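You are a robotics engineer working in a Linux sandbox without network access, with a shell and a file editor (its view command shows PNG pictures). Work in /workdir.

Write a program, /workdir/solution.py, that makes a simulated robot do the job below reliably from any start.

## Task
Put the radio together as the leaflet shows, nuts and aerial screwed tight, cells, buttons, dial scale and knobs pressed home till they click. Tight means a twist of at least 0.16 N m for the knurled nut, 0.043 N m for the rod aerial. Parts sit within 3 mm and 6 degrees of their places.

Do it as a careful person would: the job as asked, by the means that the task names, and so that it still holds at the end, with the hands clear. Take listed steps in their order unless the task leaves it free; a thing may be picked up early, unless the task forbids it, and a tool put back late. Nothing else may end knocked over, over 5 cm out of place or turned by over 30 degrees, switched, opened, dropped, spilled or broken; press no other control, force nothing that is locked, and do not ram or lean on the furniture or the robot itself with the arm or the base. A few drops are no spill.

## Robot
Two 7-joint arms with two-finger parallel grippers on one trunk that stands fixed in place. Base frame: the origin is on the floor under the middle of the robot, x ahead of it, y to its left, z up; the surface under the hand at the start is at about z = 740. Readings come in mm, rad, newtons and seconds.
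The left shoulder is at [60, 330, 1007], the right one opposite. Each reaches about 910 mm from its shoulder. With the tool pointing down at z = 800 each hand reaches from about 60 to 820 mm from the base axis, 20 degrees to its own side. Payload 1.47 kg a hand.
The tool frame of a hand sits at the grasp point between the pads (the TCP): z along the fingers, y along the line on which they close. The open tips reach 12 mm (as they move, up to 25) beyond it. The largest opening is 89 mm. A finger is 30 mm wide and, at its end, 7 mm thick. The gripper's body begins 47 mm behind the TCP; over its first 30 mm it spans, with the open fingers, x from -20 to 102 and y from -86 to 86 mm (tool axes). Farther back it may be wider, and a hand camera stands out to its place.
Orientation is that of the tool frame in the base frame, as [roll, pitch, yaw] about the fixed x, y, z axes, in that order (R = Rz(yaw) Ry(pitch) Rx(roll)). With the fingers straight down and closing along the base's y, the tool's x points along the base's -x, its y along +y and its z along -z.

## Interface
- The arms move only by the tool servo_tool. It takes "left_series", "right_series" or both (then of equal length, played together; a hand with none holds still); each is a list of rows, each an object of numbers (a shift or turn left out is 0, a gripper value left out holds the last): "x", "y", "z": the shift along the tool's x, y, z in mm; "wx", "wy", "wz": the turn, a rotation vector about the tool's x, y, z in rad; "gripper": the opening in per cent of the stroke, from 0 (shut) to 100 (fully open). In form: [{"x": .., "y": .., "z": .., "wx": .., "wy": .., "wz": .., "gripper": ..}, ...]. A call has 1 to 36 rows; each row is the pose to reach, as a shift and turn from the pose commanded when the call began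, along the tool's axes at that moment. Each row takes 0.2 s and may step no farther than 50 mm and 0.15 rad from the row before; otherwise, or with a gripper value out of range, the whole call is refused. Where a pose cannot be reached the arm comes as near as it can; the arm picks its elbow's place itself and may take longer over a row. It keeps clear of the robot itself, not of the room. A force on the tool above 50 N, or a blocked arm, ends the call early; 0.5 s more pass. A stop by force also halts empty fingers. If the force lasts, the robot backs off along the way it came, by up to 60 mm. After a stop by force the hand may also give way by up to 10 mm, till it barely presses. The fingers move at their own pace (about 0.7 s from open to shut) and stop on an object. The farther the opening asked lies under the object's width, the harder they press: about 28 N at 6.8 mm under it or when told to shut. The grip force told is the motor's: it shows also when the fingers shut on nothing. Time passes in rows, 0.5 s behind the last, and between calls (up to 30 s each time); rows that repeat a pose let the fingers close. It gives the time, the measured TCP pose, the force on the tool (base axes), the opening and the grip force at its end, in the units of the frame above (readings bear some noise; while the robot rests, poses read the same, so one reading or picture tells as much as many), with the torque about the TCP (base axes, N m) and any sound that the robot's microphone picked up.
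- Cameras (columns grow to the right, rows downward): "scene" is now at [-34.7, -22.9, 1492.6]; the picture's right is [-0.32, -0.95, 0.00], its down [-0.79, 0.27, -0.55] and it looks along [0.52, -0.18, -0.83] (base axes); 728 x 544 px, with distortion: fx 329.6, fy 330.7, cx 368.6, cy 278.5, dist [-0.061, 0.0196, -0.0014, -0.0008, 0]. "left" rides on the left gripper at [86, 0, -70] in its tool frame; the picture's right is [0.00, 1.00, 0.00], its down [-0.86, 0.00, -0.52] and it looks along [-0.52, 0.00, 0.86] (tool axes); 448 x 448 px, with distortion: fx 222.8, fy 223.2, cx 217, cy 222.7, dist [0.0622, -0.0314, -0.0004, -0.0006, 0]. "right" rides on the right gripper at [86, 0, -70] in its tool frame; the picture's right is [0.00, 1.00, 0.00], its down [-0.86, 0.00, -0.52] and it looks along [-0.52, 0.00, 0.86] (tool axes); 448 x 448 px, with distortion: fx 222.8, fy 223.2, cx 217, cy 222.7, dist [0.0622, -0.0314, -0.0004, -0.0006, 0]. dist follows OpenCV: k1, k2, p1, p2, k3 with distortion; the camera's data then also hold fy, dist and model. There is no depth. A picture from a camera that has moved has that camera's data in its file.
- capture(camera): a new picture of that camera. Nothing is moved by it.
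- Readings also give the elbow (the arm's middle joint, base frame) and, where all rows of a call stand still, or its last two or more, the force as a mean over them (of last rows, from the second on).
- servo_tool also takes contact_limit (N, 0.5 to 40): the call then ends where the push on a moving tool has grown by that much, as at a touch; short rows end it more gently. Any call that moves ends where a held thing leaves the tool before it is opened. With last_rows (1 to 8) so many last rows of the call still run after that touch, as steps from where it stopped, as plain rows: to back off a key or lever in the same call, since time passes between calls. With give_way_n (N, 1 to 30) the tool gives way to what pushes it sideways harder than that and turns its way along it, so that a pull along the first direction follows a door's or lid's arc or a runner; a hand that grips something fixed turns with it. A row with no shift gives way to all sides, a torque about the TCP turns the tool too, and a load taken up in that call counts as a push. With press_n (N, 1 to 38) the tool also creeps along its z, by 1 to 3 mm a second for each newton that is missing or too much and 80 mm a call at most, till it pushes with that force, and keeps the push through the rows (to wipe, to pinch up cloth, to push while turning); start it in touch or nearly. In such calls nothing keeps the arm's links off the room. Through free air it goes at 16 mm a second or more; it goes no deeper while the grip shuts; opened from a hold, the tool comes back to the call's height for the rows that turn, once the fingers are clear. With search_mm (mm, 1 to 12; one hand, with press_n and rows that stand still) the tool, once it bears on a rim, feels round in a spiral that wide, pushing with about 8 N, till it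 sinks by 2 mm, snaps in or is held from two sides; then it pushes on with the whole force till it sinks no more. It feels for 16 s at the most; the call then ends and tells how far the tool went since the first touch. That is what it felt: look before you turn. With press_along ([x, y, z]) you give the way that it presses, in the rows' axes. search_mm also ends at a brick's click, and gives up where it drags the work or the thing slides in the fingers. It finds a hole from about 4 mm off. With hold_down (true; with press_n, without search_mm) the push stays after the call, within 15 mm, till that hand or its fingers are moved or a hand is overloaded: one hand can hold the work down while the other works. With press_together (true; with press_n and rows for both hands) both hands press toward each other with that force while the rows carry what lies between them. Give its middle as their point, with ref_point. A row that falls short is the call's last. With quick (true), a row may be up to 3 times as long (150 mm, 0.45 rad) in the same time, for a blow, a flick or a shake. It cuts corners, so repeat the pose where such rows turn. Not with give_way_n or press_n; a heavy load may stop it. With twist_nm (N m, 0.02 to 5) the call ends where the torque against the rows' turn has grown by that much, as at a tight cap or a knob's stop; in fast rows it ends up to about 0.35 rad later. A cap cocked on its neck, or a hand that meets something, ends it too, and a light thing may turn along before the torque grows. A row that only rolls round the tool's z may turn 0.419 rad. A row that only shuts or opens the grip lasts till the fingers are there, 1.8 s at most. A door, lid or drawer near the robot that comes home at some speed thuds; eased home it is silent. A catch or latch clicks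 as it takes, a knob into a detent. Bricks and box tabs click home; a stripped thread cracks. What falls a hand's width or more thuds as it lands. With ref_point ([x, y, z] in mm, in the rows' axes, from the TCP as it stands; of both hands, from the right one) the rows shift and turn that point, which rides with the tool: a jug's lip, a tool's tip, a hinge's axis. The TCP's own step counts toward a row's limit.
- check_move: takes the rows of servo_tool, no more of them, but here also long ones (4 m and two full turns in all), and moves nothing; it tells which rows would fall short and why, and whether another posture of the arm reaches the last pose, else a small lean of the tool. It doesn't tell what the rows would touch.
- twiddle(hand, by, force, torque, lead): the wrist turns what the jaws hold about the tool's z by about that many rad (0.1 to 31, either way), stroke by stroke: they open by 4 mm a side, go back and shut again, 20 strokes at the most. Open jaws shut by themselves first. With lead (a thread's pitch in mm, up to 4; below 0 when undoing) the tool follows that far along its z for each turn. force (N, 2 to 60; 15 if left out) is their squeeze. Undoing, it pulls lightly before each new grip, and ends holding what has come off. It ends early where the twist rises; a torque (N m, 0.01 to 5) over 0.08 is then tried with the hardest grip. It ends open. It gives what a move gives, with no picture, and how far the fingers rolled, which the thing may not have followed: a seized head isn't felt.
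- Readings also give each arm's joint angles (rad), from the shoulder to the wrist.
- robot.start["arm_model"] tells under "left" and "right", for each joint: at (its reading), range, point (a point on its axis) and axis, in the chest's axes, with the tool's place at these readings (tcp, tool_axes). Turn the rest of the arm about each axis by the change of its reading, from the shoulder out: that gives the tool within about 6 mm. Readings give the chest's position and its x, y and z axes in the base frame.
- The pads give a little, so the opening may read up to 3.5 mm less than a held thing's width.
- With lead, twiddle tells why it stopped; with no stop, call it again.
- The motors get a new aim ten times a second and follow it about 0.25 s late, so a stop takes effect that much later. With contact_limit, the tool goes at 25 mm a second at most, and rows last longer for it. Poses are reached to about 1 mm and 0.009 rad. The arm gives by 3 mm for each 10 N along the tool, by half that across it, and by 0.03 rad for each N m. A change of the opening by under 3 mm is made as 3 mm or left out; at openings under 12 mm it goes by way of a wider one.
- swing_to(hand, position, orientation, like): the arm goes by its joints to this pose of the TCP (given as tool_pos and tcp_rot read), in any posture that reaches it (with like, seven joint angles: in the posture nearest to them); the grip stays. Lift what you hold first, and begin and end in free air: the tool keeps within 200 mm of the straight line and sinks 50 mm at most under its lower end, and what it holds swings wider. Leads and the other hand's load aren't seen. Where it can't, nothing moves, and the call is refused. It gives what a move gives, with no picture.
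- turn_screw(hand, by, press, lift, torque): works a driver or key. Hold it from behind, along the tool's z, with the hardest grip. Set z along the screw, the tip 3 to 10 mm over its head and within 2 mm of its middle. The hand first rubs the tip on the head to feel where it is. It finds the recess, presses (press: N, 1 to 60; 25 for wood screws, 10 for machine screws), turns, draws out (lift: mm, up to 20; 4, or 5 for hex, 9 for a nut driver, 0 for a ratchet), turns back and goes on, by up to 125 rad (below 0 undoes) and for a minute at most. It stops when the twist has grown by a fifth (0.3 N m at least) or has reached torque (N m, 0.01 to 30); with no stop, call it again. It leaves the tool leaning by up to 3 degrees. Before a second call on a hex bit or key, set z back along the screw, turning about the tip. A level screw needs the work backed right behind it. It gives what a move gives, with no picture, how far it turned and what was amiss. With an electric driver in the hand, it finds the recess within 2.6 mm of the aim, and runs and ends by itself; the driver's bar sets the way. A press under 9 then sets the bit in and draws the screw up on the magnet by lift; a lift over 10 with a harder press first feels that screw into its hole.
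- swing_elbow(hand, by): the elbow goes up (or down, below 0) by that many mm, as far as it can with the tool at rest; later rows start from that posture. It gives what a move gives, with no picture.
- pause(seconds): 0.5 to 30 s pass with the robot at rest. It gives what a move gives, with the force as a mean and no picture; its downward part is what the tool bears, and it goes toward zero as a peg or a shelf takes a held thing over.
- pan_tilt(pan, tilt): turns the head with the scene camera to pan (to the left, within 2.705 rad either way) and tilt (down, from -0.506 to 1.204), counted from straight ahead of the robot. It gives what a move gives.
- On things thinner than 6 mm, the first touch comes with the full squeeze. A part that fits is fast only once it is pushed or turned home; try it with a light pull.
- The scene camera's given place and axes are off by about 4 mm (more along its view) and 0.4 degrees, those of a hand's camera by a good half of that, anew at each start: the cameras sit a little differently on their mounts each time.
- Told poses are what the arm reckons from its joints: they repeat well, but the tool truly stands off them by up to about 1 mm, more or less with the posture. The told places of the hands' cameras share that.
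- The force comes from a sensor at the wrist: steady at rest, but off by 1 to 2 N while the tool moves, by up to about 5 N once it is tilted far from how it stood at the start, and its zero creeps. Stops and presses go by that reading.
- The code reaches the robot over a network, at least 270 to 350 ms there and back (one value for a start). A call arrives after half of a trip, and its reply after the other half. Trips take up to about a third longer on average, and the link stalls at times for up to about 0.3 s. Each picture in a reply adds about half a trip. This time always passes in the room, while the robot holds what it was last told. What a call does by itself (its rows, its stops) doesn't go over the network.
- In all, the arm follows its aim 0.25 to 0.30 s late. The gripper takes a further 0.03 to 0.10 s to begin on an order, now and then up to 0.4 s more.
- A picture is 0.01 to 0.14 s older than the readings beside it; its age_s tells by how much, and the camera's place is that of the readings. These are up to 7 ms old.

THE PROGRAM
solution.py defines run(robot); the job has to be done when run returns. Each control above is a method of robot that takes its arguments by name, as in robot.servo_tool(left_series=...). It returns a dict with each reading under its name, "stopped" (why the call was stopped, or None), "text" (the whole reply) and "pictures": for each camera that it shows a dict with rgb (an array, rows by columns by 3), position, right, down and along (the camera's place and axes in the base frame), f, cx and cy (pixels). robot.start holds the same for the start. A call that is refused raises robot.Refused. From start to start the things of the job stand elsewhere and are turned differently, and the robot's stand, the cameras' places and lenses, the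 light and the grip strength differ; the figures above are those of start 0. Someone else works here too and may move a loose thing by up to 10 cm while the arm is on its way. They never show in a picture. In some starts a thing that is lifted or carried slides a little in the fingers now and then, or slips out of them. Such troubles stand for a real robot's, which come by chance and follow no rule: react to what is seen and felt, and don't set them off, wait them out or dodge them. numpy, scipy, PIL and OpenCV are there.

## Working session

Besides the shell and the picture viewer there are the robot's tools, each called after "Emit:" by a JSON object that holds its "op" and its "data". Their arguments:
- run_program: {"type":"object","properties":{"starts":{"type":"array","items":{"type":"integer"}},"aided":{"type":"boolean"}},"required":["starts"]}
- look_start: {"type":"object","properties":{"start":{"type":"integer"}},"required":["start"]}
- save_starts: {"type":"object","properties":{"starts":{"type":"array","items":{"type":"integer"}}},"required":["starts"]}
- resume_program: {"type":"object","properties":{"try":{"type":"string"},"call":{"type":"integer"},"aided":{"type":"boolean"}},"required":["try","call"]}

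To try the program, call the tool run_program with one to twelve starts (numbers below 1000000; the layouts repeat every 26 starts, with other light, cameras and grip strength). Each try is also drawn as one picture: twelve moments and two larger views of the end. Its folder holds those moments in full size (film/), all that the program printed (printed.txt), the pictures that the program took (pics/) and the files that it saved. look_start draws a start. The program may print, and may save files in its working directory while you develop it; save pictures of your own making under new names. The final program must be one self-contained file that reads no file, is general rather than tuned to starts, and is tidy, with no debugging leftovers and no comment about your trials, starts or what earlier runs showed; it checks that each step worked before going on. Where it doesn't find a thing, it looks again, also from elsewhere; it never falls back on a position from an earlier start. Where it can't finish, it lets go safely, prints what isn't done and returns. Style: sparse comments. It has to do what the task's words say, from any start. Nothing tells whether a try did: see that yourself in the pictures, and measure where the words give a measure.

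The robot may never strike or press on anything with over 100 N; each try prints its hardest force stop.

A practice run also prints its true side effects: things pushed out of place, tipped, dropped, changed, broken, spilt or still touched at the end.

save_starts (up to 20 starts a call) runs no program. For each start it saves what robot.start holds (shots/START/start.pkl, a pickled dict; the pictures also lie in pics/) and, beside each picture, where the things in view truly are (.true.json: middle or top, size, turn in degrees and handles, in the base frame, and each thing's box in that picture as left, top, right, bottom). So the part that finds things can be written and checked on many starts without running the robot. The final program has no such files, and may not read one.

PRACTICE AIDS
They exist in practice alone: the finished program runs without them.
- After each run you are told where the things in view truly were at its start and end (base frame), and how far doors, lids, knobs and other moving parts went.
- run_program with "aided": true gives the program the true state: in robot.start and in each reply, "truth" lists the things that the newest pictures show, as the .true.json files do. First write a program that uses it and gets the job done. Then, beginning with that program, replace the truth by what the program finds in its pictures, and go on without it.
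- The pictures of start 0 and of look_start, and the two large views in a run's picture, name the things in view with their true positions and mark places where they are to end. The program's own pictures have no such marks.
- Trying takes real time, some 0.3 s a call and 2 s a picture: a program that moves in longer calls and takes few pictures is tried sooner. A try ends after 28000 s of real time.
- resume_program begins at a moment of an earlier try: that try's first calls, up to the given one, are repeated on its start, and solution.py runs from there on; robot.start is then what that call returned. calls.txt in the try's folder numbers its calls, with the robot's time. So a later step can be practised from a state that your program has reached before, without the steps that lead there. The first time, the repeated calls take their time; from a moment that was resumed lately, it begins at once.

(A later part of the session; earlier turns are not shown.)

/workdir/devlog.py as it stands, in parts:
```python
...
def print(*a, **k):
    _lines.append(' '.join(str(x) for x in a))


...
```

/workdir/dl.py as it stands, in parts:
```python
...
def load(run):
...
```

```bash
cd /workdir && ls && cat build.py devlog.py show.sh an.py ed.py && cat dz.py | head -80 && cat q.py | head -60
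```

```text
an.py
ba.py
build.py
cam.py
devlog.py
dl.py
dv.py
dz.py
e1.py
e2.py
e3.py
e4.py
e5.py
e6.py
e7.py
ed.py
f1.py
f2.py
f3.py
ins.py
lf.py
loc.py
mf.py
mont.py
ortho.py
ov.py
pics
q.py
runs
shots
show.sh
solution.py
src
start0
t1.py
t10.py
t2.py
t3.py
t4.py
t5.py
t6.py
t7.py
t8.py
t9.py
tab.py
tmp
xlib.py
"""build.py final | build.py [until] [run state] [experiment file]"""
import sys,glob,pickle,zlib,base64
src=''.join(open(f).read() for f in sorted(glob.glob('src/*.py')))
a=sys.argv[1:]
if a[:1]==['final']:
    src=''.join(l for l in src.splitlines(True) if not l.rstrip().endswith('# dev'))
else:
    resume=None
    if len(a)>2:
        run=sorted(glob.glob(f'runs/{a[1]}*'))[0]
        start,states=pickle.load(open(run+'/states.pkl','rb')); s=dict(states[a[2]],start=start,step=int(a[2].split('r')[0].rstrip('h')),again='r' in a[2])
        resume=base64.b64encode(zlib.compress(pickle.dumps(s))).decode(); print('resume',run,'call',s['n'])
    src+=f'\n\nUNTIL = {a[0] if a else 99}\nRESUME = {resume!r}\n'+open('devlog.py').read()+(open(a[3]).read() if len(a)>3 else '')
open('solution.py','w').write(src); compile(src,'solution.py','exec')


# ================================================================ development harness
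import pickle as _pickle, time as _time, traceback as _tb, base64 as _b64, zlib as _zlib
np.set_printoptions(precision=2, suppress=True, linewidth=200)
_say, _lines = print, []


def print(*a, **k):
    _lines.append(' '.join(str(x) for x in a))


_KNOWN = ('clock', 'left_', 'right_', 'chest ', 'head pan')


class _Log:
    def __init__(s, robot, start, n):
        s._r, s.start, s.Refused, s.log, s.n, s.last = robot, start, robot.Refused, [], n, dict(robot.start)

    def __getattr__(s, name):
        def call(**k):
            t = _time.time(); s.n += 1
            try:
                r = getattr(s._r, name)(**k)
            except s.Refused as e:
                s.log.append((name, k, 'refused: ' + str(e), 0, s.n)); print(f'    [{s.n}] {name} REFUSED {e}'); raise
            q = {a: b for a, b in r.items() if a != 'pictures'}
            things = [(th.kind, th.pose, th.mounted) for th in JOB.world.things] if name == 'capture' and JOB else None
            q['pictures'] = {c: {**{a: (cv2.imencode('.png', b)[1] if a == 'rgb' else b) for a, b in p.items()}, 'things': things, 'mount': getattr(JOB, c).mount if JOB and c != 'scene' else None} for c, p in r.get('pictures', {}).items()}
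            s.log.append((name, k, q, _time.time() - t, s.n))
            if name == 'capture':
                print(f'    [{s.n}] capture', k['camera'])
            else:
                s.last.update(q)
                side = k.get('hand') or ('left' if 'left_series' in k else 'right')
                rows = k.get(side + '_series', [])
                extra = ' | '.join(l for l in r['text'].split('\n') if not l.startswith(_KNOWN) and 'joints allow' not in l)
                opts = {a: b for a, b in k.items() if a not in ('left_series', 'right_series', 'hand', 'position', 'orientation', 'like', 'press_along')}
                print(f'    [{s.n}] {r["clock"]} {name[:5]} {side[0]} {len(rows) or ""}', opts or '', f'g{rows[0]["gripper"] * .888:.0f}' if rows and 'gripper' in rows[0] else '',
                      r[side + '_tool_pos'], 'F', r[side + '_force'], 'w', r[side + '_gripper_width'], extra)
            return r
        return call


def _state(job):
    things = job.world.things
    return dict(n=LOG.n, table=job.world.table, things=[(t.kind, t.pose, t.mounted, t.quality) for t in things], steps=[s.thing and things.index(s.thing) for s in job.steps],
                hands={h.side: dict(mount=h.mount, cast=h.cast, eyes=h.eyes[-40:], aim=h.aim, grip=h.grip, held_width=h.held_width, held=h.held and things.index(h.held)) for h in (job.left, job.right)},
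                last={a: b for a, b in LOG.last.items() if a not in ('pictures', 'truth')})


JOB, STATES, _init, _do, _place, _run = None, {}, Job.__init__, Job.do, Job.place, run


def _new_init(self, robot):
    global JOB
    _init(self, robot); JOB = self


class _Stop(BaseException):
    pass


def _new_do(self, step):
    k = self.steps.index(step)
    STATES[str(k)] = _state(self)
    if k >= UNTIL:
        raise _Stop
    print(f'=== {k} {step.kind} at call {LOG.n}')
    return _do(self, step)


def _new_place(self, step):
    STATES.setdefault(f'{self.steps.index(step)}h', _state(self))
    return _place(self, step)


RECORDS, _look, _locate, _load, _radio = [], Hand.look, Job.locate, Job.sight_load, Job.sight_radio


def _new_look(self, target=None):
    view = _look(self, target); view.n = LOG.n
    return view


def _record(how, thing, views):
    RECORDS.append((how, JOB.world.things.index(thing), [v.n for v in views], [(t.kind, t.pose, t.mounted) for t in JOB.world.things]))


def _new_locate(self, thing, views, *a, **k):
    r = _locate(self, thing, views, *a, **k)
    if r: _record('locate', thing, views)
    return r


def _new_load(self, hand, view):
    r = _load(self, hand, view); _record('load', hand.held, [view])
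    return r


def _new_radio(self, step, views):
    r = _radio(self, step, views); _record('radio', self.world.first(step.base), views)
    return r


def _new_recover(self, step, attempt):
    STATES[f'{self.steps.index(step)}r{attempt}'] = _state(self)
    return _recover(self, step, attempt)


def _new_inspect(self, step):
    try:
        return _inspect(self, step)
    finally:
        RECORDS.append(('inspect', JOB.world.things.index(step.thing), [LOG.n], [(t.kind, t.pose, t.mounted) for t in JOB.world.things]))


_recover, Job.recover, _inspect, Job.inspect = Job.recover, _new_recover, Job.inspect, _new_inspect
Hand.look, Job.locate, Job.sight_load, Job.sight_radio = _new_look, _new_locate, _new_load, _new_radio
Job.__init__, Job.do, Job.place = _new_init, _new_do, _new_place


def run(robot):
    global LOG
    t = _time.time(); c = _time.process_time()
    saved = RESUME and _pickle.loads(_zlib.decompress(_b64.b64decode(RESUME)))
    LOG = _Log(robot, {**saved['start'], **saved['last']} if saved else robot.start, saved['n'] if saved else 0)
    try:
        if saved:
            LOG.last = dict(LOG.start); LOG.start = saved['start']
            job = Job(LOG); things = job.world.things; job.world.table = saved.get('table', np.round(saved['things'][0][1][:2, 3] + (36, -263)))
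            for th, (_, T, m, q) in zip(things, saved['things']):
                th.pose, th.mounted, th.quality = (None if T is None else pose(T[:3, 3], rot(rotvec(T[:3, :3])))), m, q
            if job.world.first('cabinet').mounted: job.world.close_up() if job.world.first('cabinet').pose is not None and not job.world.first('panel').mounted else setattr(job.world.first('chassis'), 'shape', shape_of('case'))
            for s, k in zip(job.steps, saved['steps']):
                s.thing = None if k is None else things[k]
            for s in job.steps:
                s.thing = s.thing or next(t for t in things if t.kind == s.kind and all(t is not o.thing for o in job.steps))
            for h in (job.left, job.right):
                h.__dict__.update(saved['hands'][h.side]); h.held = None if h.held is None else things[h.held]; h.read(saved['last'])
            if 'experiment' in globals():
                experiment(job)
            else:
                if saved['again']: job.recover(job.steps[saved['step']], 1)
                for step in job.steps[saved['step']:]:
                    job.do(step)
                job.withdraw()
        else:
            _run(LOG)
    except _Stop:
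        pass
    except Exception:
        print('\n'.join(l for l in _tb.format_exc().split('\n')[-14:] if '^^' not in l)); _say(_tb.format_exc()[-120:])
    finally:
        open('dev.txt', 'w').write('\n'.join(_lines) + '\n')
        _say(sum(s.done for s in JOB.steps), 'done;', ' / '.join(l[:70] for l in _lines if ': the ' in l[:20] or l.startswith('Not'))[:400], '; real', round(_time.time() - t), 'cpu', round(_time.process_time() - c), 'calls', LOG.n, 'in calls', round(sum(l[3] for l in LOG.log)))
        _pickle.dump(({a: b for a, b in LOG.start.items() if a != 'pictures'}, LOG.log), open('log.pkl', 'wb'))
        _pickle.dump(RECORDS, open('records.pkl', 'wb'))
        _pickle.dump(({a: b for a, b in LOG.start.items() if a != 'pictures'}, STATES), open('states.pkl', 'wb'))
#!/bin/bash
# show.sh run [from-pattern] : compact view of dev.txt (ALL=1 shows plain moves too)
f=$(ls -d runs/$1* | head -1)/dev.txt
if [ -n "$2" ]; then sed -n "/$2/,${3:+/$3/}${3:-\$}p" $f 2>/dev/null || sed -n "/$2/,/$3/p" $f; else cat $f; fi | grep -v '\] capture\|^STEP' | 
 sed -e "s/contact_limit/cl/; s/[{}',]//g; s/  */ /g; s/stopped in row \([0-9]*\) ([a-z]* hand): the force on the tool changed by as much as was asked.*got/TOUCH \1/; s/; the commanded pose is now//; s/\[ /[/g; s/ \]/]/g" |
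 if [ -n "$ALL" ]; then cat; else grep -v '^ \[[0-9]*\] .* w [-0-9.]* $'; fi | cut -c1-${W:-220}
"""an.py run-prefix : anomalies in dev.txt files"""
import sys,glob,re
import numpy as np
for d in sorted(glob.glob(f'runs/{sys.argv[1]}*'),key=lambda d:int(d.split('start')[1])):
    step=''; out=[]; n=''
    for l in open(d+'/dev.txt'):
        l=l.strip(); v=lambda k=0:np.array(re.findall(r'\[([^\]]*)\]',l)[k].split(),float); s=None
        m=re.match(r'\[(\d+)\]',l)
        if m: n=m[1]
        if l.startswith('==='): step=l.split()[1]+l.split()[2][:4]
        elif l.startswith('locate'):
            if 'False' in l: s='lost'
            elif np.linalg.norm(v(1))>9: s=f'moved{np.linalg.norm(v(1)):.0f}'
        elif l.startswith('radio ') and 'searched' not in l:
            if np.linalg.norm(v()[:2])>2.5 or abs(v()[3])>20: s=f'radio{np.linalg.norm(v()[:2]):.0f}/{v()[3]:.0f}'
        elif l.startswith('down'):
            if float(l.split()[1])>=1.5: s='blocked'+l.split()[1]
        elif l.startswith('inspect'):
            a,b=map(float,l.split()[1:3])
            if a<.35 or np.linalg.norm(v()[:3])>2.5: s=f'insp({a},{b},{v()[:3].round(1).tolist()})'
        elif l.startswith('fetch'): s=l
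        elif ': the ' in l[:20] or ': no ' in l[:20] or ': there ' in l[:20]: s='"'+l.split(': ',1)[1][4:44]+'"'
        elif 'thud' in l: s='THUD'
        elif 'REFUSED' in l: s='REFUSED'
        elif l.startswith('Traceback') or 'Error' in l: s=l
        if s: out.append((step,n,s))
    txt='';last=None
    for st,n,s in out[:int(sys.argv[2]) if len(sys.argv)>2 else 30]:
        txt+=(f' |{st}@{n}' if st!=last else '')+' '+s; last=st
    print(d[5:],txt)
import os
def sub(f,a,b,n=1):
    f=f if os.path.exists(f) else [g for g in ('src/'+x for x in os.listdir('src')) if g[4:].startswith(f)][0]
    s=open(f).read(); assert s.count(a)>=1,(f,a); assert n==0 or s.count(a)==1,('many',f,a); open(f,'w').write(s.replace(a,b))

def block(f,start,end,new):
    f=[g for g in ('src/'+x for x in os.listdir('src')) if g[4:].startswith(f)][0]
    s=open(f).read(); a=s.index(start); b=s.index(end,a+1) if end else len(s); open(f,'w').write(s[:a]+new+s[b:])
"""dev: load the sources and logs"""
import time,json,sys,glob,pickle
for _f in sorted(glob.glob('src/*.py')): exec(compile(open(_f).read(),_f,'exec'))
import dl
from PIL import Image
np.set_printoptions(precision=2,suppress=True,linewidth=200)
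class FakeRobot:
    class Refused(Exception): pass
    def __init__(s,start): s.start=start
def views_of(run,sel=None):
    start,log,pics=dl.load(run); r=FakeRobot(start); arms={s:Arm(r,s) for s in ('left','right')}; vs=[]
    for p in pics[:sel]:
        if p['side']=='scene': continue
        a=arms[p['side']]; a.read(p['state']); v=View(a,p); v.n=p['n']; vs.append(v)
    return arms,vs
NAMES={'radio chassis':'chassis','transformer':'transformer','square speaker':'speaker','amplifier board':'amplifier','tuner board':'tuner','ferrite rod':'rod','radio cabinet':'cabinet','control panel':'panel','carrying handle':'handle','radio cell':'cell','knurled nut':'nut','red band button':'red button','yellow band button':'yellow button','blue band button':'blue button'}
def truth(s):
    out=[]
    for c in ('scene','right','left'):
        for t in json.load(open(f'shots/{s%26}/pics/000_{c}.true.json'))['things']:
            k=(NAMES.get(t['name'],t['name']),tuple(t['centre']),t['yaw'],t['tilt'])
            if k not in out: out.append(k)
    return out
def truth_things(s,flat=True):
    out=[]
    for kind,c,yaw,tilt in truth(s):
        if flat and abs(tilt-(90 if kind=='speaker' else 0))>3.5: continue
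        th=Thing(kind); R=turn(Z,yaw); th.pose=pose(c)@R@pose(-th.shape.middle); out.append(th)
    return out
def overlay(v,things,s=3,gain=1.2,pad=8,others=(),whole=False,rotate=False):
    u=[v.project(apply(t.pose,t.shape.edge[v.visible_edges(t.shape,t.pose,[o for o in (*things,*others) if o is not t])])) for t in things]
    u=np.concatenate(u) if u else np.zeros((0,2))
    if whole or not len(u): a,b=np.array([0,0]),np.array([448,400])
    else: a=np.maximum(u.min(0).astype(int)-pad,0); b=np.minimum(u.max(0).astype(int)+pad,448)
    if s>20: s=s/max(b-a)
    im=cv2.resize(v.rgb[a[1]:b[1],a[0]:b[0]],None,fx=s,fy=s,interpolation=cv2.INTER_CUBIC); im=np.clip(im*gain,0,255).astype(np.uint8)
    for q in ((u-a+.5)*s-.5): cv2.circle(im,tuple(np.round(q*16).astype(int).tolist()),int(min(12,4+3*s)),(0,255,255),-1,cv2.LINE_AA,4)
    return im[::-1,::-1] if rotate else im
def sheet(ims,out='tmp/a.png',width=1800):
    x=y=h=0;W=np.zeros((6000,width,3),np.uint8)
    for im in ims:
        im=im[:,:width]
        if x+im.shape[1]>width: x=0;y+=h+2;h=0
        W[y:y+im.shape[0],x:x+im.shape[1]]=im; x+=im.shape[1]+2;h=max(h,im.shape[0])
    Image.fromarray(W[:y+h]).save(out)
def label(im,text):
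    im=np.ascontiguousarray(im); cv2.putText(im,str(text),(2,12),0,.42,(255,0,255),1,cv2.LINE_AA); return im
def replay(run,ns):
    """views with the world and mount as they were when each was taken"""
    start,log,pics=dl.load(run); r=FakeRobot(start); w=World(); arms={s:Hand(r,s,w) for s in('left','right')}; vs=[]
    arms['left'].other,arms['right'].other=arms['right'],arms['left']
    for p in pics:
        a=arms[p['side']]
        if p['n'] in ns or a.cast is None:
            a.read(p['state']); v=View(a,p); v.n=p['n']
            if p['n'] in ns:
                vs.append(v); a.mount=p['mount']
                for t,(k,T,m) in zip(w.things,p['things']): t.pose,t.mounted=T,m
                if w.things[0].pose is not None: w.table=w.things[0].pose[:2,3]+(36,-263)
                if w.things[2].mounted and w.things[2].pose is None: w.things[4].shape=shape_of('case')
    return w,arms,vs
from dz import *
for run,k,nss in (('026_start9','nut',((374,376),(436,438),(444,),(448,450),(468,470))),):
    for ns in nss:
        w,arms,vs=replay(run,ns); t=min([t for t in w.besides() if t.kind==k and not t.mounted],key=lambda t:np.linalg.norm(t.middle-vs[-1].tool[:3,3]))
        for v in vs: v.cover(w.besides(t))
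        t0=time.time(); print(ns,w.find(t,vs,around(t.middle,60),GOOD,.7),round(t.quality,2),t.pose[:3,2],t.middle,round(time.time()-t0,1))
```

```bash
cd /workdir && python3 build.py && echo ok
```

```text
ok
```

Emit:
{"op": "run_program", "data": {"starts": [1,2,5,6]}}

```text
start 1: the program ran to its end; ended at 1213 s after 609 calls; force stops 0; side effects: none; picture: runs/027_start1/film.png
truly, at the start (base frame, mm): radio chassis middle [440.0, -455.0, 796.0], turned -162.0 degrees; transformer middle [705.0, -51.0, 751.0], turned 3.0 degrees; square speaker middle [755.0, 3.0, 750.0], turned 37.0 degrees; amplifier board middle [654.0, -113.0, 783.0], turned -90.0 degrees; tuner board middle [655.0, -189.0, 778.0], turned -90.0 degrees; ferrite rod middle [739.0, -244.0, 746.0], turned -79.0 degrees; radio cabinet middle [657.0, -698.0, 784.0], turned -41.0 degrees; control panel middle [382.0, -668.0, 750.0], turned -138.0 degrees; carrying handle middle [654.0, -407.0, 758.0], turned -94.0 degrees; radio cell middle [335.0, -75.0, 753.0], turned -140.0 degrees; radio cell middle [606.0, -231.0, 761.0], turned 173.0 degrees; radio cell middle [593.0, 103.0, 753.0], turned -7.0 degrees; knurled nut middle [704.0, -118.0, 746.0], turned 39.0 degrees; knurled nut middle [476.0, 52.0, 746.0], turned 94.0 degrees; red band button middle [330.0, -8.0, 746.0], turned 137.0 degrees; yellow band button middle [515.0, -11.0, 754.0], turned -126.0 degrees
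truly, at the end (base frame, mm): radio chassis middle [441.0, -455.0, 796.0], turned -163.0 degrees; radio cabinet middle [441.0, -455.0, 790.0], turned -163.0 degrees; control panel middle [441.0, -455.0, 839.0], turned -163.0 degrees; carrying handle middle [441.0, -455.0, 856.0], turned 17.0 degrees; knurled nut middle [513.0, -433.0, 848.0], turned 155.0 degrees; knurled nut middle [476.0, 52.0, 746.0], turned 94.0 degrees; red band button middle [330.0, -8.0, 746.0], turned 137.0 degrees; yellow band button middle [515.0, -11.0, 754.0], turned -126.0 degrees; blue band button middle [351.0, -309.0, 746.0], turned 162.0 degrees; volume knob middle [559.0, -345.0, 748.0], turned 81.0 degrees; tuning knob middle [648.0, -537.0, 748.0], turned 40.0 degrees; dial scale middle [613.0, -153.0, 753.0], turned 95.0 degrees; rod aerial middle [657.0, -249.0, 802.0], turned -90.0 degrees; battery carton middle [455.0, 418.0, 748.0], turned -95.0 degrees; brown return box right front ear middle [438.0, 515.0, 741.0], turned to -0.0 degrees (shut 90.0, open 0.0); brown return box inner wall middle [391.0, 628.0, 741.0], turned to 0.0 degrees (shut 90.0, open 0.0)
truly, parts that move: brown return box right front ear turns from 90 (shut) to 0 (open) degrees: -0 at the start, -0 to -0 on the way, -0 at the end; brown return box inner wall turns from 90 (shut) to 0 (open) degrees: 0 at the start, 0 to 0 on the way, 0 at the end
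11 done; speaker: the speaker slipped out of the right hand / nut: the nut is not home / nut: the nut is nowhere to be seen / nut: the nut is nowhere to be seen / nut: the nut is nowhere to be seen / nut: the nut is nowhere to be seen / nut: the nut is nowhere to be seen / Not done: nut, nut, red button, yellow button, blue button, dial scale ; real 1315 cpu 52 calls 609 in calls 1242

start 2: the program ran to its end; ended at 1699 s after 793 calls; force stops 0; side effects: none; picture: runs/027_start2/film.png
truly, at the start (base frame, mm): radio chassis middle [501.0, -410.0, 796.0], turned -136.0 degrees; transformer middle [425.0, -288.0, 751.0], turned -162.0 degrees; square speaker middle [738.0, 25.0, 750.0], turned 171.0 degrees; amplifier board middle [654.0, -63.0, 783.0], turned -90.0 degrees; tuner board middle [655.0, -139.0, 778.0], turned -90.0 degrees; ferrite rod middle [590.0, -97.0, 754.0], turned 123.0 degrees; radio cabinet middle [764.0, -614.0, 784.0], turned -153.0 degrees; control panel middle [515.0, -677.0, 750.0], turned -174.0 degrees; carrying handle middle [647.0, -429.0, 758.0], turned -97.0 degrees; radio cell middle [572.0, 57.0, 761.0], turned 12.0 degrees; radio cell middle [537.0, 142.0, 753.0], turned -81.0 degrees; radio cell middle [704.0, 108.0, 753.0], turned -43.0 degrees; knurled nut middle [713.0, -351.0, 746.0], turned -113.0 degrees; knurled nut middle [329.0, -208.0, 746.0], turned 90.0 degrees; red band button middle [602.0, -186.0, 754.0], turned 52.0 degrees; yellow band button middle [691.0, -239.0, 746.0], turned 46.0 degrees
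truly, at the end (base frame, mm): radio chassis middle [511.0, -412.0, 796.0], turned -137.0 degrees; square speaker middle [521.0, -368.0, 780.0], turned -137.0 degrees; amplifier board middle [477.0, -433.0, 786.0], turned -137.0 degrees; tuner board middle [459.0, -416.0, 781.0], turned -137.0 degrees; ferrite rod middle [528.0, -430.0, 797.0], turned -136.0 degrees; radio cabinet middle [510.0, -412.0, 790.0], turned -137.0 degrees; control panel middle [510.0, -412.0, 839.0], turned -137.0 degrees; carrying handle middle [510.0, -412.0, 856.0], turned 43.0 degrees; radio cell middle [566.0, -394.0, 764.0], turned -137.0 degrees; knurled nut middle [565.0, -361.0, 848.0], turned -115.0 degrees; knurled nut middle [456.0, -464.0, 848.0], turned 42.0 degrees; red band button middle [569.0, -396.0, 845.0], turned -13.0 degrees; blue band button middle [531.0, -432.0, 845.0], turned -172.0 degrees; volume knob middle [535.0, -351.0, 847.0], turned 35.0 degrees; tuning knob middle [447.0, -433.0, 847.0], turned -37.0 degrees; dial scale middle [491.0, -392.0, 850.0], turned -137.0 degrees
20 done; dial scale: the dial scale does not go in / dial scale: the dial scale does not go in ; real 2767 cpu 56 calls 793 in calls 2693

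start 5: the program ran to its end; ended at 1309 s after 692 calls; force stops 1, the hardest at 62 N; side effects: ra handle is still touched; ra nut1 is still touched; picture: runs/027_start5/film.png
truly, at the start (base frame, mm): radio chassis middle [419.0, -288.0, 796.0], turned -67.0 degrees; transformer middle [732.0, 83.0, 751.0], turned 26.0 degrees; square speaker middle [360.0, 96.0, 750.0], turned -112.0 degrees; amplifier board middle [654.0, -13.0, 783.0], turned -90.0 degrees; tuner board middle [655.0, -89.0, 778.0], turned -90.0 degrees; ferrite rod middle [804.0, 28.0, 746.0], turned -160.0 degrees; radio cabinet middle [703.0, -617.0, 784.0], turned 100.0 degrees; control panel middle [431.0, -552.0, 750.0], turned -156.0 degrees; carrying handle middle [645.0, -295.0, 758.0], turned -90.0 degrees; radio cell middle [529.0, -120.0, 761.0], turned -35.0 degrees; radio cell middle [700.0, -281.0, 753.0], turned -56.0 degrees; radio cell middle [376.0, -142.0, 753.0], turned 52.0 degrees; knurled nut middle [364.0, -74.0, 746.0], turned 111.0 degrees; knurled nut middle [320.0, -127.0, 746.0], turned 157.0 degrees; red band button middle [460.0, 113.0, 754.0], turned -85.0 degrees; yellow band button middle [538.0, -344.0, 746.0], turned -47.0 degrees
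truly, at the end (base frame, mm): radio chassis middle [368.0, -38.0, 810.0], turned -87.0 degrees; radio cabinet middle [367.0, -39.0, 804.0], turned -87.0 degrees; control panel middle [371.0, -32.0, 852.0], turned -87.0 degrees; carrying handle middle [372.0, -30.0, 869.0], turned 93.0 degrees; knurled nut middle [357.0, -39.0, 747.0], turned 118.0 degrees; knurled nut middle [367.0, 43.0, 853.0], turned -74.0 degrees; red band button middle [460.0, 113.0, 754.0], turned -85.0 degrees; yellow band button middle [538.0, -344.0, 746.0], turned -47.0 degrees; blue band button middle [579.0, -26.0, 754.0], turned -64.0 degrees; volume knob middle [472.0, 40.0, 756.0], turned -21.0 degrees; tuning knob middle [559.0, -433.0, 748.0], turned -95.0 degrees; dial scale middle [534.0, -41.0, 758.0], turned -90.0 degrees; rod aerial middle [658.0, -150.0, 802.0], turned -90.0 degrees; radio parts board middle [570.0, -27.0, 757.0], turned -90.0 degrees; battery carton middle [455.0, 518.0, 748.0], turned -95.0 degrees; brown return box right front ear middle [438.0, 615.0, 741.0], turned to -0.0 degrees (shut 90.0, open 0.0)
truly, parts that move: brown return box right front ear turns from 90 (shut) to 0 (open) degrees: -0 at the start, -0 to -0 on the way, -0 at the end
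11 done; amplifier: the amplifier slipped out of the right hand / amplifier: the amplifier slipped out of the right hand / tuner: the tuner does not stay in sight / nut: the nut slipped out of the right hand / nut: the right hand was stopped: stopped in row 1 (right hand): the he / nut: the nut slipped out of the right hand / nut: the nut is not home / nut: the nut is nowhere to be seen / nut: the radio is ; real 1503 cpu 83 calls 692 in calls 1401

start 6: the program ran to its end; ended at 445 s after 242 calls; force stops 0; side effects: none; picture: runs/027_start6/film.png
truly, at the start (base frame, mm): radio chassis middle [537.0, -304.0, 796.0], turned -84.0 degrees; transformer middle [765.0, 36.0, 751.0], turned 123.0 degrees; square speaker middle [591.0, -129.0, 761.0], turned -171.0 degrees; amplifier board middle [654.0, -13.0, 783.0], turned -90.0 degrees; tuner board middle [655.0, -89.0, 778.0], turned -90.0 degrees; ferrite rod middle [411.0, -3.0, 749.0], turned 30.0 degrees; radio cabinet middle [722.0, -603.0, 784.0], turned 86.0 degrees; control panel middle [466.0, -537.0, 750.0], turned 15.0 degrees; carrying handle middle [664.0, -340.0, 758.0], turned 73.0 degrees; radio cell middle [828.0, 43.0, 753.0], turned -83.0 degrees; radio cell middle [421.0, 170.0, 753.0], turned -74.0 degrees; radio cell middle [393.0, 62.0, 753.0], turned 172.0 degrees; knurled nut middle [586.0, -42.0, 754.0], turned 101.0 degrees; knurled nut middle [324.0, -200.0, 746.0], turned -97.0 degrees; red band button middle [658.0, 185.0, 746.0], turned -40.0 degrees; yellow band button middle [481.0, -128.0, 754.0], turned 13.0 degrees
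truly, at the end (base frame, mm): radio chassis middle [537.0, -304.0, 796.0], turned -84.0 degrees; transformer middle [534.0, -262.0, 762.0], turned -84.0 degrees; square speaker middle [508.0, -269.0, 780.0], turned 6.0 degrees; amplifier board middle [543.0, -342.0, 786.0], turned -84.0 degrees; tuner board middle [509.0, -347.0, 781.0], turned -84.0 degrees; ferrite rod middle [411.0, -3.0, 749.0], turned 31.0 degrees; radio cabinet middle [722.0, -603.0, 784.0], turned 86.0 degrees; control panel middle [466.0, -537.0, 750.0], turned 15.0 degrees; carrying handle middle [664.0, -340.0, 758.0], turned 73.0 degrees; radio cell middle [828.0, 43.0, 753.0], turned -83.0 degrees; radio cell middle [421.0, 170.0, 753.0], turned -74.0 degrees; radio cell middle [556.0, -249.0, 765.0], turned -84.0 degrees; knurled nut middle [585.0, -42.0, 754.0], turned 101.0 degrees; knurled nut middle [324.0, -200.0, 746.0], turned -97.0 degrees; red band button middle [658.0, 185.0, 746.0], turned -40.0 degrees; yellow band button middle [480.0, -127.0, 754.0], turned 13.0 degrees
5 done; Not done: cell, cell, rod, cabinet, panel, handle, nut, nut, red butto ; real 453 cpu 38 calls 242 in calls 394
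```

```bash
cd /workdir && python3 an.py 027 40
```

```text
027_start1  |1spea@91 THUD "speaker slipped out of the right hand" moved259 |11nut@408 fetch nut blocked4.6 blocked4.9 "nut is not home" "nut is nowhere to be seen" "nut is nowhere to be seen" "nut is nowhere to be seen" "nut is nowhere to be seen" "nut is nowhere to be seen"
027_start2  |8cabi@271 moved88 fetch cabinet "e is no room to put the cabinet down" |11nut@343 lost |14yell@469 radio3/2 |16dial@521 blocked2.4 blocked2.0 blocked2.1 blocked2.2 blocked2.2 blocked2.3 blocked1.8 blocked2.1 blocked1.7 blocked2.1 blocked1.7 "dial scale does not go in" blocked1.8 blocked2.3 blocked1.6 blocked2.2 blocked1.6 blocked1.9 blocked2.1 blocked2.1 blocked1.9 blocked1.7 blocked1.9 "dial scale does not go in" radio3/-1
027_start5  |0tran@35 fetch transformer |2ampl@129 "amplifier slipped out of the right hand" lost moved40 "amplifier slipped out of the right hand" |3tune@242 "tuner does not stay in sight" insp(0.24,0.4,[0.0, 0.1, 0.0]) insp(0.2,0.5,[0.0, 0.1, -0.0]) insp(0.29,1.6,[-0.1, 0.1, -0.0]) |4cell@323 blocked21.4 blocked21.7 |5cell@364 blocked21.6 blocked21.5 |7rod@414 fetch rod |11nut@543 "nut slipped out of the right hand" "right hand was stopped: stopped in row 1" moved55 "nut slipped out of the right hand" moved38 fetch nut insp(0.19,1.3,[0.2, 0.0, -0.0]) "nut is not home" "nut is nowhere to be seen" "radio is not where it was"
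027_start6  |0tran@37 fetch transformer |2ampl@130 moved10 insp(0.32,0.5,[0.0, 0.0, -0.0]) |5cell@228 fetch cell "and can get at the cell" fetch cell "and can get at the cell" fetch cell "and can get at the cell" fetch cell "and can get at the cell" fetch cell "and can get at the cell" fetch cell "and can get at the cell"
```

```bash
cd /workdir && ./show.sh 027_start1 '=== 11' | head -70
```

```text
=== 11 nut at call 394
 nut ways 0.78 0.51 1.0
 locate nut True 0.78 [703.93 -117.83 746.58] moved [-0.31 1.65 0.] tilt 0.0 
 nut ways 0.74 0.51 1.0
 locate nut True 0.74 [704.14 -117.83 746.58] moved [0.22 -0. 0.] tilt 0.0 
 fetch nut
 nut ways 0.43 0.3 1.0
 locate nut True 0.43 [703.84 -117.91 746.58] moved [-0.31 -0.08 0.] tilt 0.0 
 [423] 776.5 servo r 8 cl: 2.5 [359.5 -120.0 770.0] F [-0.6 1.1 -0.5] w 22.0 TOUCH 8
 nut ways 0.74 0.49 1.0
 locate nut True 0.74 [360.08 -119.95 746.58] moved [0.08 0.05 0.] tilt 0.0 
 load kept 0.66 [-0.12 -0.03 -0.11 0. 0. -0.]
 radio 0.64 [-0.01 0.08 -0.17 0.59]
 load kept 0.64 [-0.01 0.06 -0.01 -0.11 0.01 -0.01]
 radio 0.65 [0.01 0.09 0.34 0.5]
 at entry 0 0 [-0.82 -0.3 -0.6 -1.88 2.46 -1.5]
 [446] 811.1 servo r 5 cl: 5 [513.5 -430.5 883.5] F [-0.2 0.8 0.0] w 22.0 TOUCH 4
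 [447] 812.6 servo r 4 cl: 5 [513.5 -430.5 883.5] F [-0.4 0.8 0.1] w 22.0 TOUCH 3
 down 4.6 [-0.64 -0.37 4.6 -2.38 1.59 -1.49] [-0.4 0.8 0.1]
 load kept 0.61 [0.01 0.04 0.01 -0.09 -0.01 -0.01]
 radio 0.64 [0.06 -0. -0.13 0.06]
 at entry 1.2 0 [-0.44 0.37 0.04 5.35 -2.8 -2.56]
 [453] 819.7 servo r 5 cl: 5 [513.6 -431.1 883.7] F [-0.1 0.9 -0.3] w 22.0 TOUCH 5
 [454] 821.3 servo r 4 cl: 5 [513.7 -431.1 883.7] F [-0.1 0.9 -0.2] w 22.0 TOUCH 3
 down 4.9 [-0.57 0.29 4.94 5.35 -2.8 -2.56] [-0.1 0.9 -0.2]
 load kept 0.60 [0.03 0.03 0.03 -0.11 -0.03 -0.01]
 radio 0.63 [-0.04 -0.2 0.02 -0.32]
 at entry -1.2 0 [1.07 -0.95 -0.12 -1.18 3.26 6.78]
 down -0.0 [0.57 -0.83 -0.01 -3.08 4.35 6.78] [-1.6 1. 3.]
 [460] 887.3 twidd r by: 30 lead: 1.0 torque: 0.16 [511.7 -432.2 875.4] F [-0.2 0.8 -0.2] w 32.8 fingers rolled: 18.5 | strokes: 7
 [461] 955.5 twidd r by: 30 lead: 1.0 torque: 0.16 [511.5 -432.0 871.6] F [0.1 0.6 -0.1] w 32.8 fingers rolled: 18.85 | strokes: 7
 [462] 976.9 twidd r by: 30 lead: 1.0 torque: 0.16 [512.9 -432.6 871.8] F [0.0 0.5 -0.2] w 33.5 fingers rolled: 0.471 | strokes: 2 | stopped: the twist at the wrist rose to the torque asked for
 twist 0.08 37.8
 twist 0.1 37.8
 twist 0.14 37.8
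 twist 0.16 37.8
 twist 0.18 37.8
 twist 0.17 37.8
 radio 0.69 [-0.25 -0.57 0.03 -15.8]
 inspect 0.57 1.8 [0.34 -0.31 0.04 0.08 0.35 -0.01]
nut: the nut is not home
nut: the nut is nowhere to be seen
nut: the nut is nowhere to be seen
nut: the nut is nowhere to be seen
nut: the nut is nowhere to be seen
nut: the nut is nowhere to be seen
the nut could not be fitted
Not done: nut nut red button yellow button blue button dial scale volume knob tuning knob aerial
```

```bash
cd /workdir && ./show.sh 027_start2 '=== 11' '=== 13' | grep -v 'load\|nut ways' | head -70; ./show.sh 027_start2 '=== 19' | grep -v 'load\|nut ways' | head -70
```

```text
=== 11 nut at call 336
 locate nut False
 locate nut True 0.74 [712.18 -350.02 746.58] moved [-0.5 -0.87 0.] tilt 0.0 
 locate nut True 0.36 [712.29 -349.67 746.58] moved [0.11 0.35 0.] tilt 0.0 
 radio 0.68 [0.17 0.4 0.07 -0.22]
 radio 0.66 [0.06 -0.21 0.21 0.15]
 at entry 0 0 [0.41 0.09 0.52 -1.94 3.58 1.66]
 [362] 654.1 servo r 5 cl: 5 [555.4 -356.3 881.8] F [-1.8 0.1 -0.1] w 22.0 TOUCH 5
 [363] 655.8 servo r 3 cl: 5 [555.0 -355.9 878.1] F [-0.1 0.3 0.2] w 22.0 TOUCH 3
 down -0.2 [-0.1 -0.28 -0.18 2.67 -4.36 3.68] [-0.1 0.3 0.2]
 [364] 716.1 twidd r by: 30 lead: 1.0 torque: 0.16 [554.8 -356.4 875.0] F [-0.1 0.1 0.2] w 33.5 fingers rolled: 18.151 | strokes: 7
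 [365] 784.7 twidd r by: 30 lead: 1.0 torque: 0.16 [555.2 -358.1 872.5] F [0.2 0.2 0.3] w 32.5 fingers rolled: 19.024 | strokes: 7
 [366] 806.1 twidd r by: 30 lead: 1.0 torque: 0.16 [555.3 -357.8 872.4] F [-0.1 0.2 0.3] w 32.5 fingers rolled: 0.541 | strokes: 2 | stopped: the twist at the wrist rose to the torque asked for
 twist 0.18 37.7
 twist 0.2 37.7
 twist 0.23 37.7
 radio 0.71 [-1.47 -1.38 -0.08 -11.35]
 inspect 0.72 1.9 [0.02 0.28 -0.04 -0.03 0.12 -0.01]
=== 12 nut at call 376
 locate nut True 0.83 [328.54 -208.33 746.58] moved [-0.44 -0.63 0.] tilt 0.0 
 radio 0.7 [-0.34 0.15 -0.58 1.9]
 radio 0.68 [0.04 0.13 0.07 -1.82]
 at entry 0 0 [-0.45 -0.26 0.1 -1.35 0.42 0.93]
 [397] 853.3 servo r 5 cl: 5 [445.7 -461.0 878.1] F [0.1 0.2 0.5] w 21.6 TOUCH 5
 down -0.1 [-0.47 0.01 -0.1 0.38 1.42 0.93] [0.1 0.2 0.5]
 [398] 913.3 twidd r by: 30 lead: 1.0 torque: 0.16 [446.3 -461.8 875.1] F [0.2 0.3 0.1] w 32.5 fingers rolled: 18.5 | strokes: 7
 [399] 982.1 twidd r by: 30 lead: 1.0 torque: 0.16 [445.5 -461.7 871.3] F [-0.1 0.2 0.3] w 32.5 fingers rolled: 18.85 | strokes: 7
 [400] 1003.0 twidd r by: 30 lead: 1.0 torque: 0.16 [444.8 -461.8 871.0] F [0.1 0.2 0.3] w 32.5 fingers rolled: 0.349 | strokes: 2 | stopped: the twist at the wrist rose to the torque asked for
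 twist 0.18 37.7
 twist 0.22 37.7
 radio 0.69 [-0.77 -0.27 0.09 1.12]
 inspect 0.73 1.8 [-0.22 0.03 -0.03 0.1 -0.09 -0.]
=== 13 red button at call 409
=== 19 aerial at call 761
 locate aerial True 0.69 [656.4 -198.37 802.3] moved [-1.52 -0.65 0.] tilt 0.0 
 radio 0.69 [-0.29 -0.1 -0.15 -0.77]
 radio 0.7 [0.1 0.18 0.19 -0.06]
 at entry 0 0 [-0.12 0.51 -0.21 -3.05 0.7 1.79]
 [780] 1537.2 servo r 4 cl: 5 [497.6 -462.9 918.8] F [-1.3 0.3 0.7] w 8.8 TOUCH 4
 down -0.8 [-0.04 -0.12 -0.81 -2.46 -0.33 1.79] [-1.3 0.3 0.7]
 [781] 1596.6 twidd r by: 30 lead: 0.8 torque: 0.043 [498.7 -463.1 916.6] F [-0.4 -0.1 0.5] w 14.8 fingers rolled: 18.326 | strokes: 7
 [782] 1664.5 twidd r by: 30 lead: 0.8 torque: 0.043 [497.9 -462.7 914.8] F [-0.4 0.1 0.3] w 14.8 fingers rolled: 18.85 | strokes: 7
 [783] 1683.8 twidd r by: 30 lead: 0.8 torque: 0.043 [497.8 -462.6 914.9] F [-0.2 -0.1 0.3] w 14.8 fingers rolled: 0.192 | strokes: 2 | stopped: the twist at the wrist rose to the torque asked for
 twist 0.07 37.4
 radio 0.74 [0.44 0.36 -0.25 2.73]
 inspect 0.62 0.9 [0.13 0.04 0.06 1.17 1.1 0.03]
The radio is put together.
```

```bash
cd /workdir && ls runs | tr '\n' ' '; grep -l twist e*.py; for f in $(grep -l twist e*.py); do echo "--- $f"; cat $f; done
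```

```text
002_start1 004_start0 005_start0 006_start0 007_start0 008_start0 009_start1 009_start17 009_start19 009_start7 010_start0 010_start10 010_start16 010_start18 010_start21 010_start25 010_start6 010_start9 011_start0 012_start0 013_start0 014_start0 015_start0 016_start0 017_start0 018_start0 019_start0 020_start0 021_start0 022_start0 023_start0 024_start0 025_start0 026_start1 026_start10 026_start11 026_start12 026_start2 026_start3 026_start4 026_start5 026_start6 026_start7 026_start8 026_start9 027_start1 027_start2 027_start5 027_start6 
```

```bash
cd /workdir && cat dl.py; cat > q.py <<'E'
import pickle,sys,numpy as np
from scipy.spatial.transform import Rotation
np.set_printoptions(precision=3,suppress=True,linewidth=200)
for run,a,b in (('027_start1',459,474),('027_start2',363,375),('027_start2',397,407),('027_start2',780,790)):
    st,log=pickle.load(open(f'runs/{run}/log.pkl','rb'))
    for name,k,q,t,n in log:
        if a<=n<=b and name!='capture':
            print(n,name,q['clock'],q['right_tool_pos'],np.degrees(q['right_tcp_rot']).round(1),q['right_force'],q['right_wrist_torque'],q['right_gripper_width'],q['right_grasp_force'],round(t,1))
    print()
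E
python3 q.py
```

```text
"""dev: load logs"""
import pickle,glob,cv2,numpy as np
def load(run):
    run=run+'/' if '_start' in run else run
    start,log=pickle.load(open(glob.glob(f'runs/{run}' if run[-1]=='/' else f'runs/{run}*')[0]+'/log.pkl','rb'))
    last=dict(start); pics=[]
    for n,(name,k,r,t,*m) in enumerate(log):
        n=m[0]-1 if m else n
        if isinstance(r,str): continue
        for c,p in r['pictures'].items():
            p['rgb']=cv2.imdecode(p['rgb'],1); p['side']=c; p['n']=n+1; p['state']=dict(last); pics.append(p)
        last.update({a:b for a,b in r.items() if a!='pictures'})
    return start,log,pics
SURVEYS=sorted(r[5:] for r in glob.glob('runs/009_*')+glob.glob('runs/010_*'))
459 servo_tool 827.5 [512.2, -430.6, 878.8] [-180.    -0.2  -11.9] [-1.6, 1.0, 3.0] [-0.07, 0.04, -0.01] 22.0 27.9 3.6
460 twiddle 887.3 [511.7, -432.2, 875.4] [ 179.6   -0.6 -172.4] [-0.2, 0.8, -0.2] [-0.11, -0.03, -0.01] 32.8 0.1 110.9
461 twiddle 955.5 [511.5, -432.0, 871.6] [ 179.4    0.7 -173.1] [0.1, 0.6, -0.1] [-0.09, 0.02, -0.01] 32.8 0.1 133.6
462 twiddle 976.9 [512.9, -432.6, 871.8] [-179.8   -0.3   35.7] [0.0, 0.5, -0.2] [-0.08, 0.01, -0.01] 33.5 0.1 43.1
463 pause 978.3 [512.9, -432.6, 871.8] [-179.8   -0.3   35.7] [0.0, 0.5, -0.1] [-0.07, 0.0, -0.01] 33.5 0.0 0.8
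464 pause 979.7 [512.9, -432.6, 871.8] [-179.8   -0.3   35.7] [-0.1, 0.6, -0.2] [-0.08, -0.01, -0.01] 33.5 0.1 0.9
465 pause 981.1 [512.9, -432.6, 871.8] [-179.8   -0.3   35.7] [0.0, 0.6, -0.2] [-0.09, 0.0, -0.01] 33.5 0.2 0.9
466 servo_tool 983.1 [512.9, -432.6, 871.9] [-179.8   -0.3   35.7] [0.1, 0.6, -0.1] [-0.09, 0.01, 0.0] 21.6 28.1 3.7
467 servo_tool 984.7 [513.4, -432.5, 871.7] [-180.    -0.4   33.1] [-3.4, 1.3, 7.5] [-0.09, 0.11, 0.07] 21.6 27.8 5.0
468 servo_tool 986.2 [513.7, -432.3, 871.2] [-179.9   -0.3   30.2] [-2.1, 0.7, 6.6] [-0.14, -0.03, 0.09] 21.6 27.4 6.1
469 servo_tool 987.7 [513.9, -432.3, 871.1] [-179.9   -0.3   27.2] [-1.6, 0.7, 6.7] [-0.09, 0.04, 0.13] 21.2 28.1 6.2
470 servo_tool 989.2 [514.0, -432.3, 871.0] [-179.8   -0.2   24.2] [-1.5, 1.1, 6.7] [-0.08, 0.08, 0.15] 21.2 27.8 5.6
471 servo_tool 990.7 [514.1, -432.4, 871.0] [-179.8   -0.2   21.3] [-1.5, 1.2, 6.1] [-0.15, 0.02, 0.17] 21.2 28.0 5.8
472 servo_tool 992.1 [514.2, -432.5, 870.9] [-179.8   -0.2   18.2] [-1.1, 1.1, 4.7] [-0.15, -0.03, 0.16] 21.2 28.4 5.8
473 servo_tool 994.0 [514.2, -432.5, 870.9] [-179.8   -0.2   18.1] [-0.2, 0.8, -0.3] [-0.11, -0.02, -0.01] 26.4 0.0 4.4
474 servo_tool 995.6 [513.4, -432.5, 897.8] [-179.8   -0.3   18.1] [0.1, 0.8, -0.3] [-0.12, 0.01, -0.01] 26.4 0.0 0.9

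363 servo_tool 655.8 [555.0, -355.9, 878.1] [179.6   0.1 -15.5] [-0.1, 0.3, 0.2] [0.03, 0.04, 0.01] 22.0 28.0 4.2
364 twiddle 716.1 [554.8, -356.4, 875.0] [ 179.3   -0.7 -156.5] [-0.1, 0.1, 0.2] [-0.01, 0.0, 0.0] 33.5 0.0 116.9
365 twiddle 784.7 [555.2, -358.1, 872.5] [ 179.5   -0.3 -167.2] [0.2, 0.2, 0.3] [-0.02, 0.04, 0.0] 32.5 0.1 143.9
366 twiddle 806.1 [555.3, -357.8, 872.4] [-179.3    0.3   25.8] [-0.1, 0.2, 0.3] [-0.02, 0.0, -0.01] 32.5 0.1 42.8
367 pause 807.5 [555.3, -357.8, 872.4] [-179.3    0.3   25.8] [0.0, 0.3, 0.3] [-0.03, 0.01, -0.01] 32.5 0.0 0.8
368 pause 808.9 [555.3, -357.8, 872.4] [-179.3    0.3   25.8] [-0.2, 0.2, 0.3] [-0.02, -0.02, 0.0] 32.5 0.1 0.9
369 pause 810.3 [555.3, -357.8, 872.4] [-179.3    0.3   25.8] [0.1, 0.3, 0.3] [-0.04, 0.02, -0.01] 32.5 0.1 0.9
370 servo_tool 812.1 [555.3, -357.8, 872.4] [-179.3    0.3   25.8] [0.1, 0.1, 0.3] [0.0, 0.04, 0.0] 21.2 28.4 3.8
371 servo_tool 813.6 [555.7, -357.8, 872.3] [-179.6    0.1   23.3] [-1.1, -0.2, 6.5] [-0.04, 0.07, 0.17] 21.2 27.9 5.9
372 servo_tool 815.1 [555.8, -357.8, 872.2] [-179.6    0.1   20.5] [-0.3, 0.2, 4.4] [-0.05, 0.01, 0.19] 21.2 27.9 6.4
373 servo_tool 816.6 [555.9, -357.9, 872.2] [-179.6    0.1   17.3] [-0.2, 0.1, 4.6] [-0.04, 0.03, 0.22] 21.6 28.0 6.3
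374 servo_tool 818.6 [555.9, -357.9, 872.2] [-179.6    0.1   17.2] [0.1, 0.1, 0.3] [-0.01, 0.01, 0.0] 26.4 0.1 5.1
375 servo_tool 820.1 [554.8, -357.7, 899.0] [-179.3    0.5   17.2] [0.3, 0.2, 0.1] [-0.01, 0.04, -0.01] 26.4 0.1 1.0

397 servo_tool 853.3 [445.7, -461.0, 878.1] [179.9  -0.1 -16.3] [0.1, 0.2, 0.5] [-0.05, 0.01, -0.01] 21.6 28.5 4.8
398 twiddle 913.3 [446.3, -461.8, 875.1] [ 179.5   -0.3 -176.5] [0.2, 0.3, 0.1] [-0.05, 0.04, 0.01] 32.5 0.1 134.5
399 twiddle 982.1 [445.5, -461.7, 871.3] [ 179.8    0.  -176.8] [-0.1, 0.2, 0.3] [-0.03, -0.01, 0.0] 32.5 0.2 154.5
400 twiddle 1003.0 [444.8, -461.8, 871.0] [-179.6    0.3  -30.1] [0.1, 0.2, 0.3] [-0.02, 0.01, 0.0] 32.5 0.1 45.6
401 pause 1004.4 [444.8, -461.8, 871.0] [-179.6    0.3  -30.1] [0.1, 0.2, 0.3] [-0.02, 0.02, 0.0] 32.5 0.2 0.8
402 pause 1005.8 [444.8, -461.8, 871.0] [-179.6    0.3  -30.1] [-0.1, 0.2, 0.2] [-0.02, -0.01, 0.0] 32.5 0.1 0.8
403 pause 1007.2 [444.8, -461.8, 871.0] [-179.6    0.3  -30.1] [0.1, 0.3, 0.3] [-0.03, 0.02, 0.0] 32.5 0.1 0.9
404 servo_tool 1008.9 [444.8, -461.8, 871.0] [-179.6    0.3  -30.1] [0.1, 0.3, 0.4] [-0.06, 0.04, 0.03] 21.2 28.0 3.7
405 servo_tool 1010.4 [445.1, -461.8, 871.0] [-179.8    0.3  -32.5] [-2.8, 1.0, 6.4] [-0.06, 0.1, 0.18] 21.2 27.8 5.5
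406 servo_tool 1011.9 [445.3, -461.8, 871.0] [-179.9    0.2  -35.6] [-2.9, 0.7, 6.8] [-0.06, 0.1, 0.22] 21.6 28.0 5.8
407 servo_tool 1013.9 [445.2, -461.8, 870.9] [-179.9    0.2  -35.6] [-0.1, 0.3, 0.4] [-0.04, 0.0, 0.0] 26.4 0.1 5.0

780 servo_tool 1537.2 [497.6, -462.9, 918.8] [180.    0.2 -16.6] [-1.3, 0.3, 0.7] [-0.02, -0.02, 0.02] 8.8 28.1 4.6
781 twiddle 1596.6 [498.7, -463.1, 916.6] [-180.     0.4 -167.3] [-0.4, -0.1, 0.5] [0.02, -0.06, 0.02] 14.8 0.0 133.0
782 twiddle 1664.5 [497.9, -462.7, 914.8] [-179.9   -0.2 -167.6] [-0.4, 0.1, 0.3] [0.0, -0.05, 0.02] 14.8 0.0 145.0
783 twiddle 1683.8 [497.8, -462.6, 914.9] [-180.    -0.2   -3.4] [-0.2, -0.1, 0.3] [0.02, -0.02, 0.02] 14.8 0.1 35.2
784 pause 1685.2 [497.8, -462.6, 914.9] [-180.    -0.2   -3.4] [-0.1, 0.0, 0.3] [0.0, 0.0, 0.02] 14.8 0.0 1.1
785 pause 1686.6 [497.8, -462.6, 914.9] [-180.    -0.2   -3.4] [-0.2, 0.0, 0.2] [0.01, -0.02, 0.02] 14.8 0.1 0.7
786 pause 1688.0 [497.8, -462.6, 914.9] [-180.    -0.2   -3.4] [-0.1, -0.1, 0.3] [0.01, 0.0, 0.02] 14.8 0.1 0.8
787 servo_tool 1689.7 [497.8, -462.6, 914.9] [-180.    -0.2   -3.4] [-0.3, -0.1, 0.3] [0.01, -0.04, -0.01] 8.8 27.9 3.4
788 servo_tool 1691.2 [497.9, -462.7, 914.8] [180.   -0.2  -6.1] [-3.1, 0.5, 5.9] [0.03, 0.03, 0.09] 8.8 27.9 5.2
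789 servo_tool 1693.2 [497.9, -462.6, 914.9] [180.   -0.2  -6.1] [-0.3, 0.1, 0.5] [-0.01, -0.03, 0.02] 13.6 0.0 4.5
790 servo_tool 1694.7 [497.2, -462.5, 941.7] [180.   -0.2  -6.1] [-0.2, 0.0, 0.3] [0.01, -0.01, 0.02] 13.6 0.1 0.8
```

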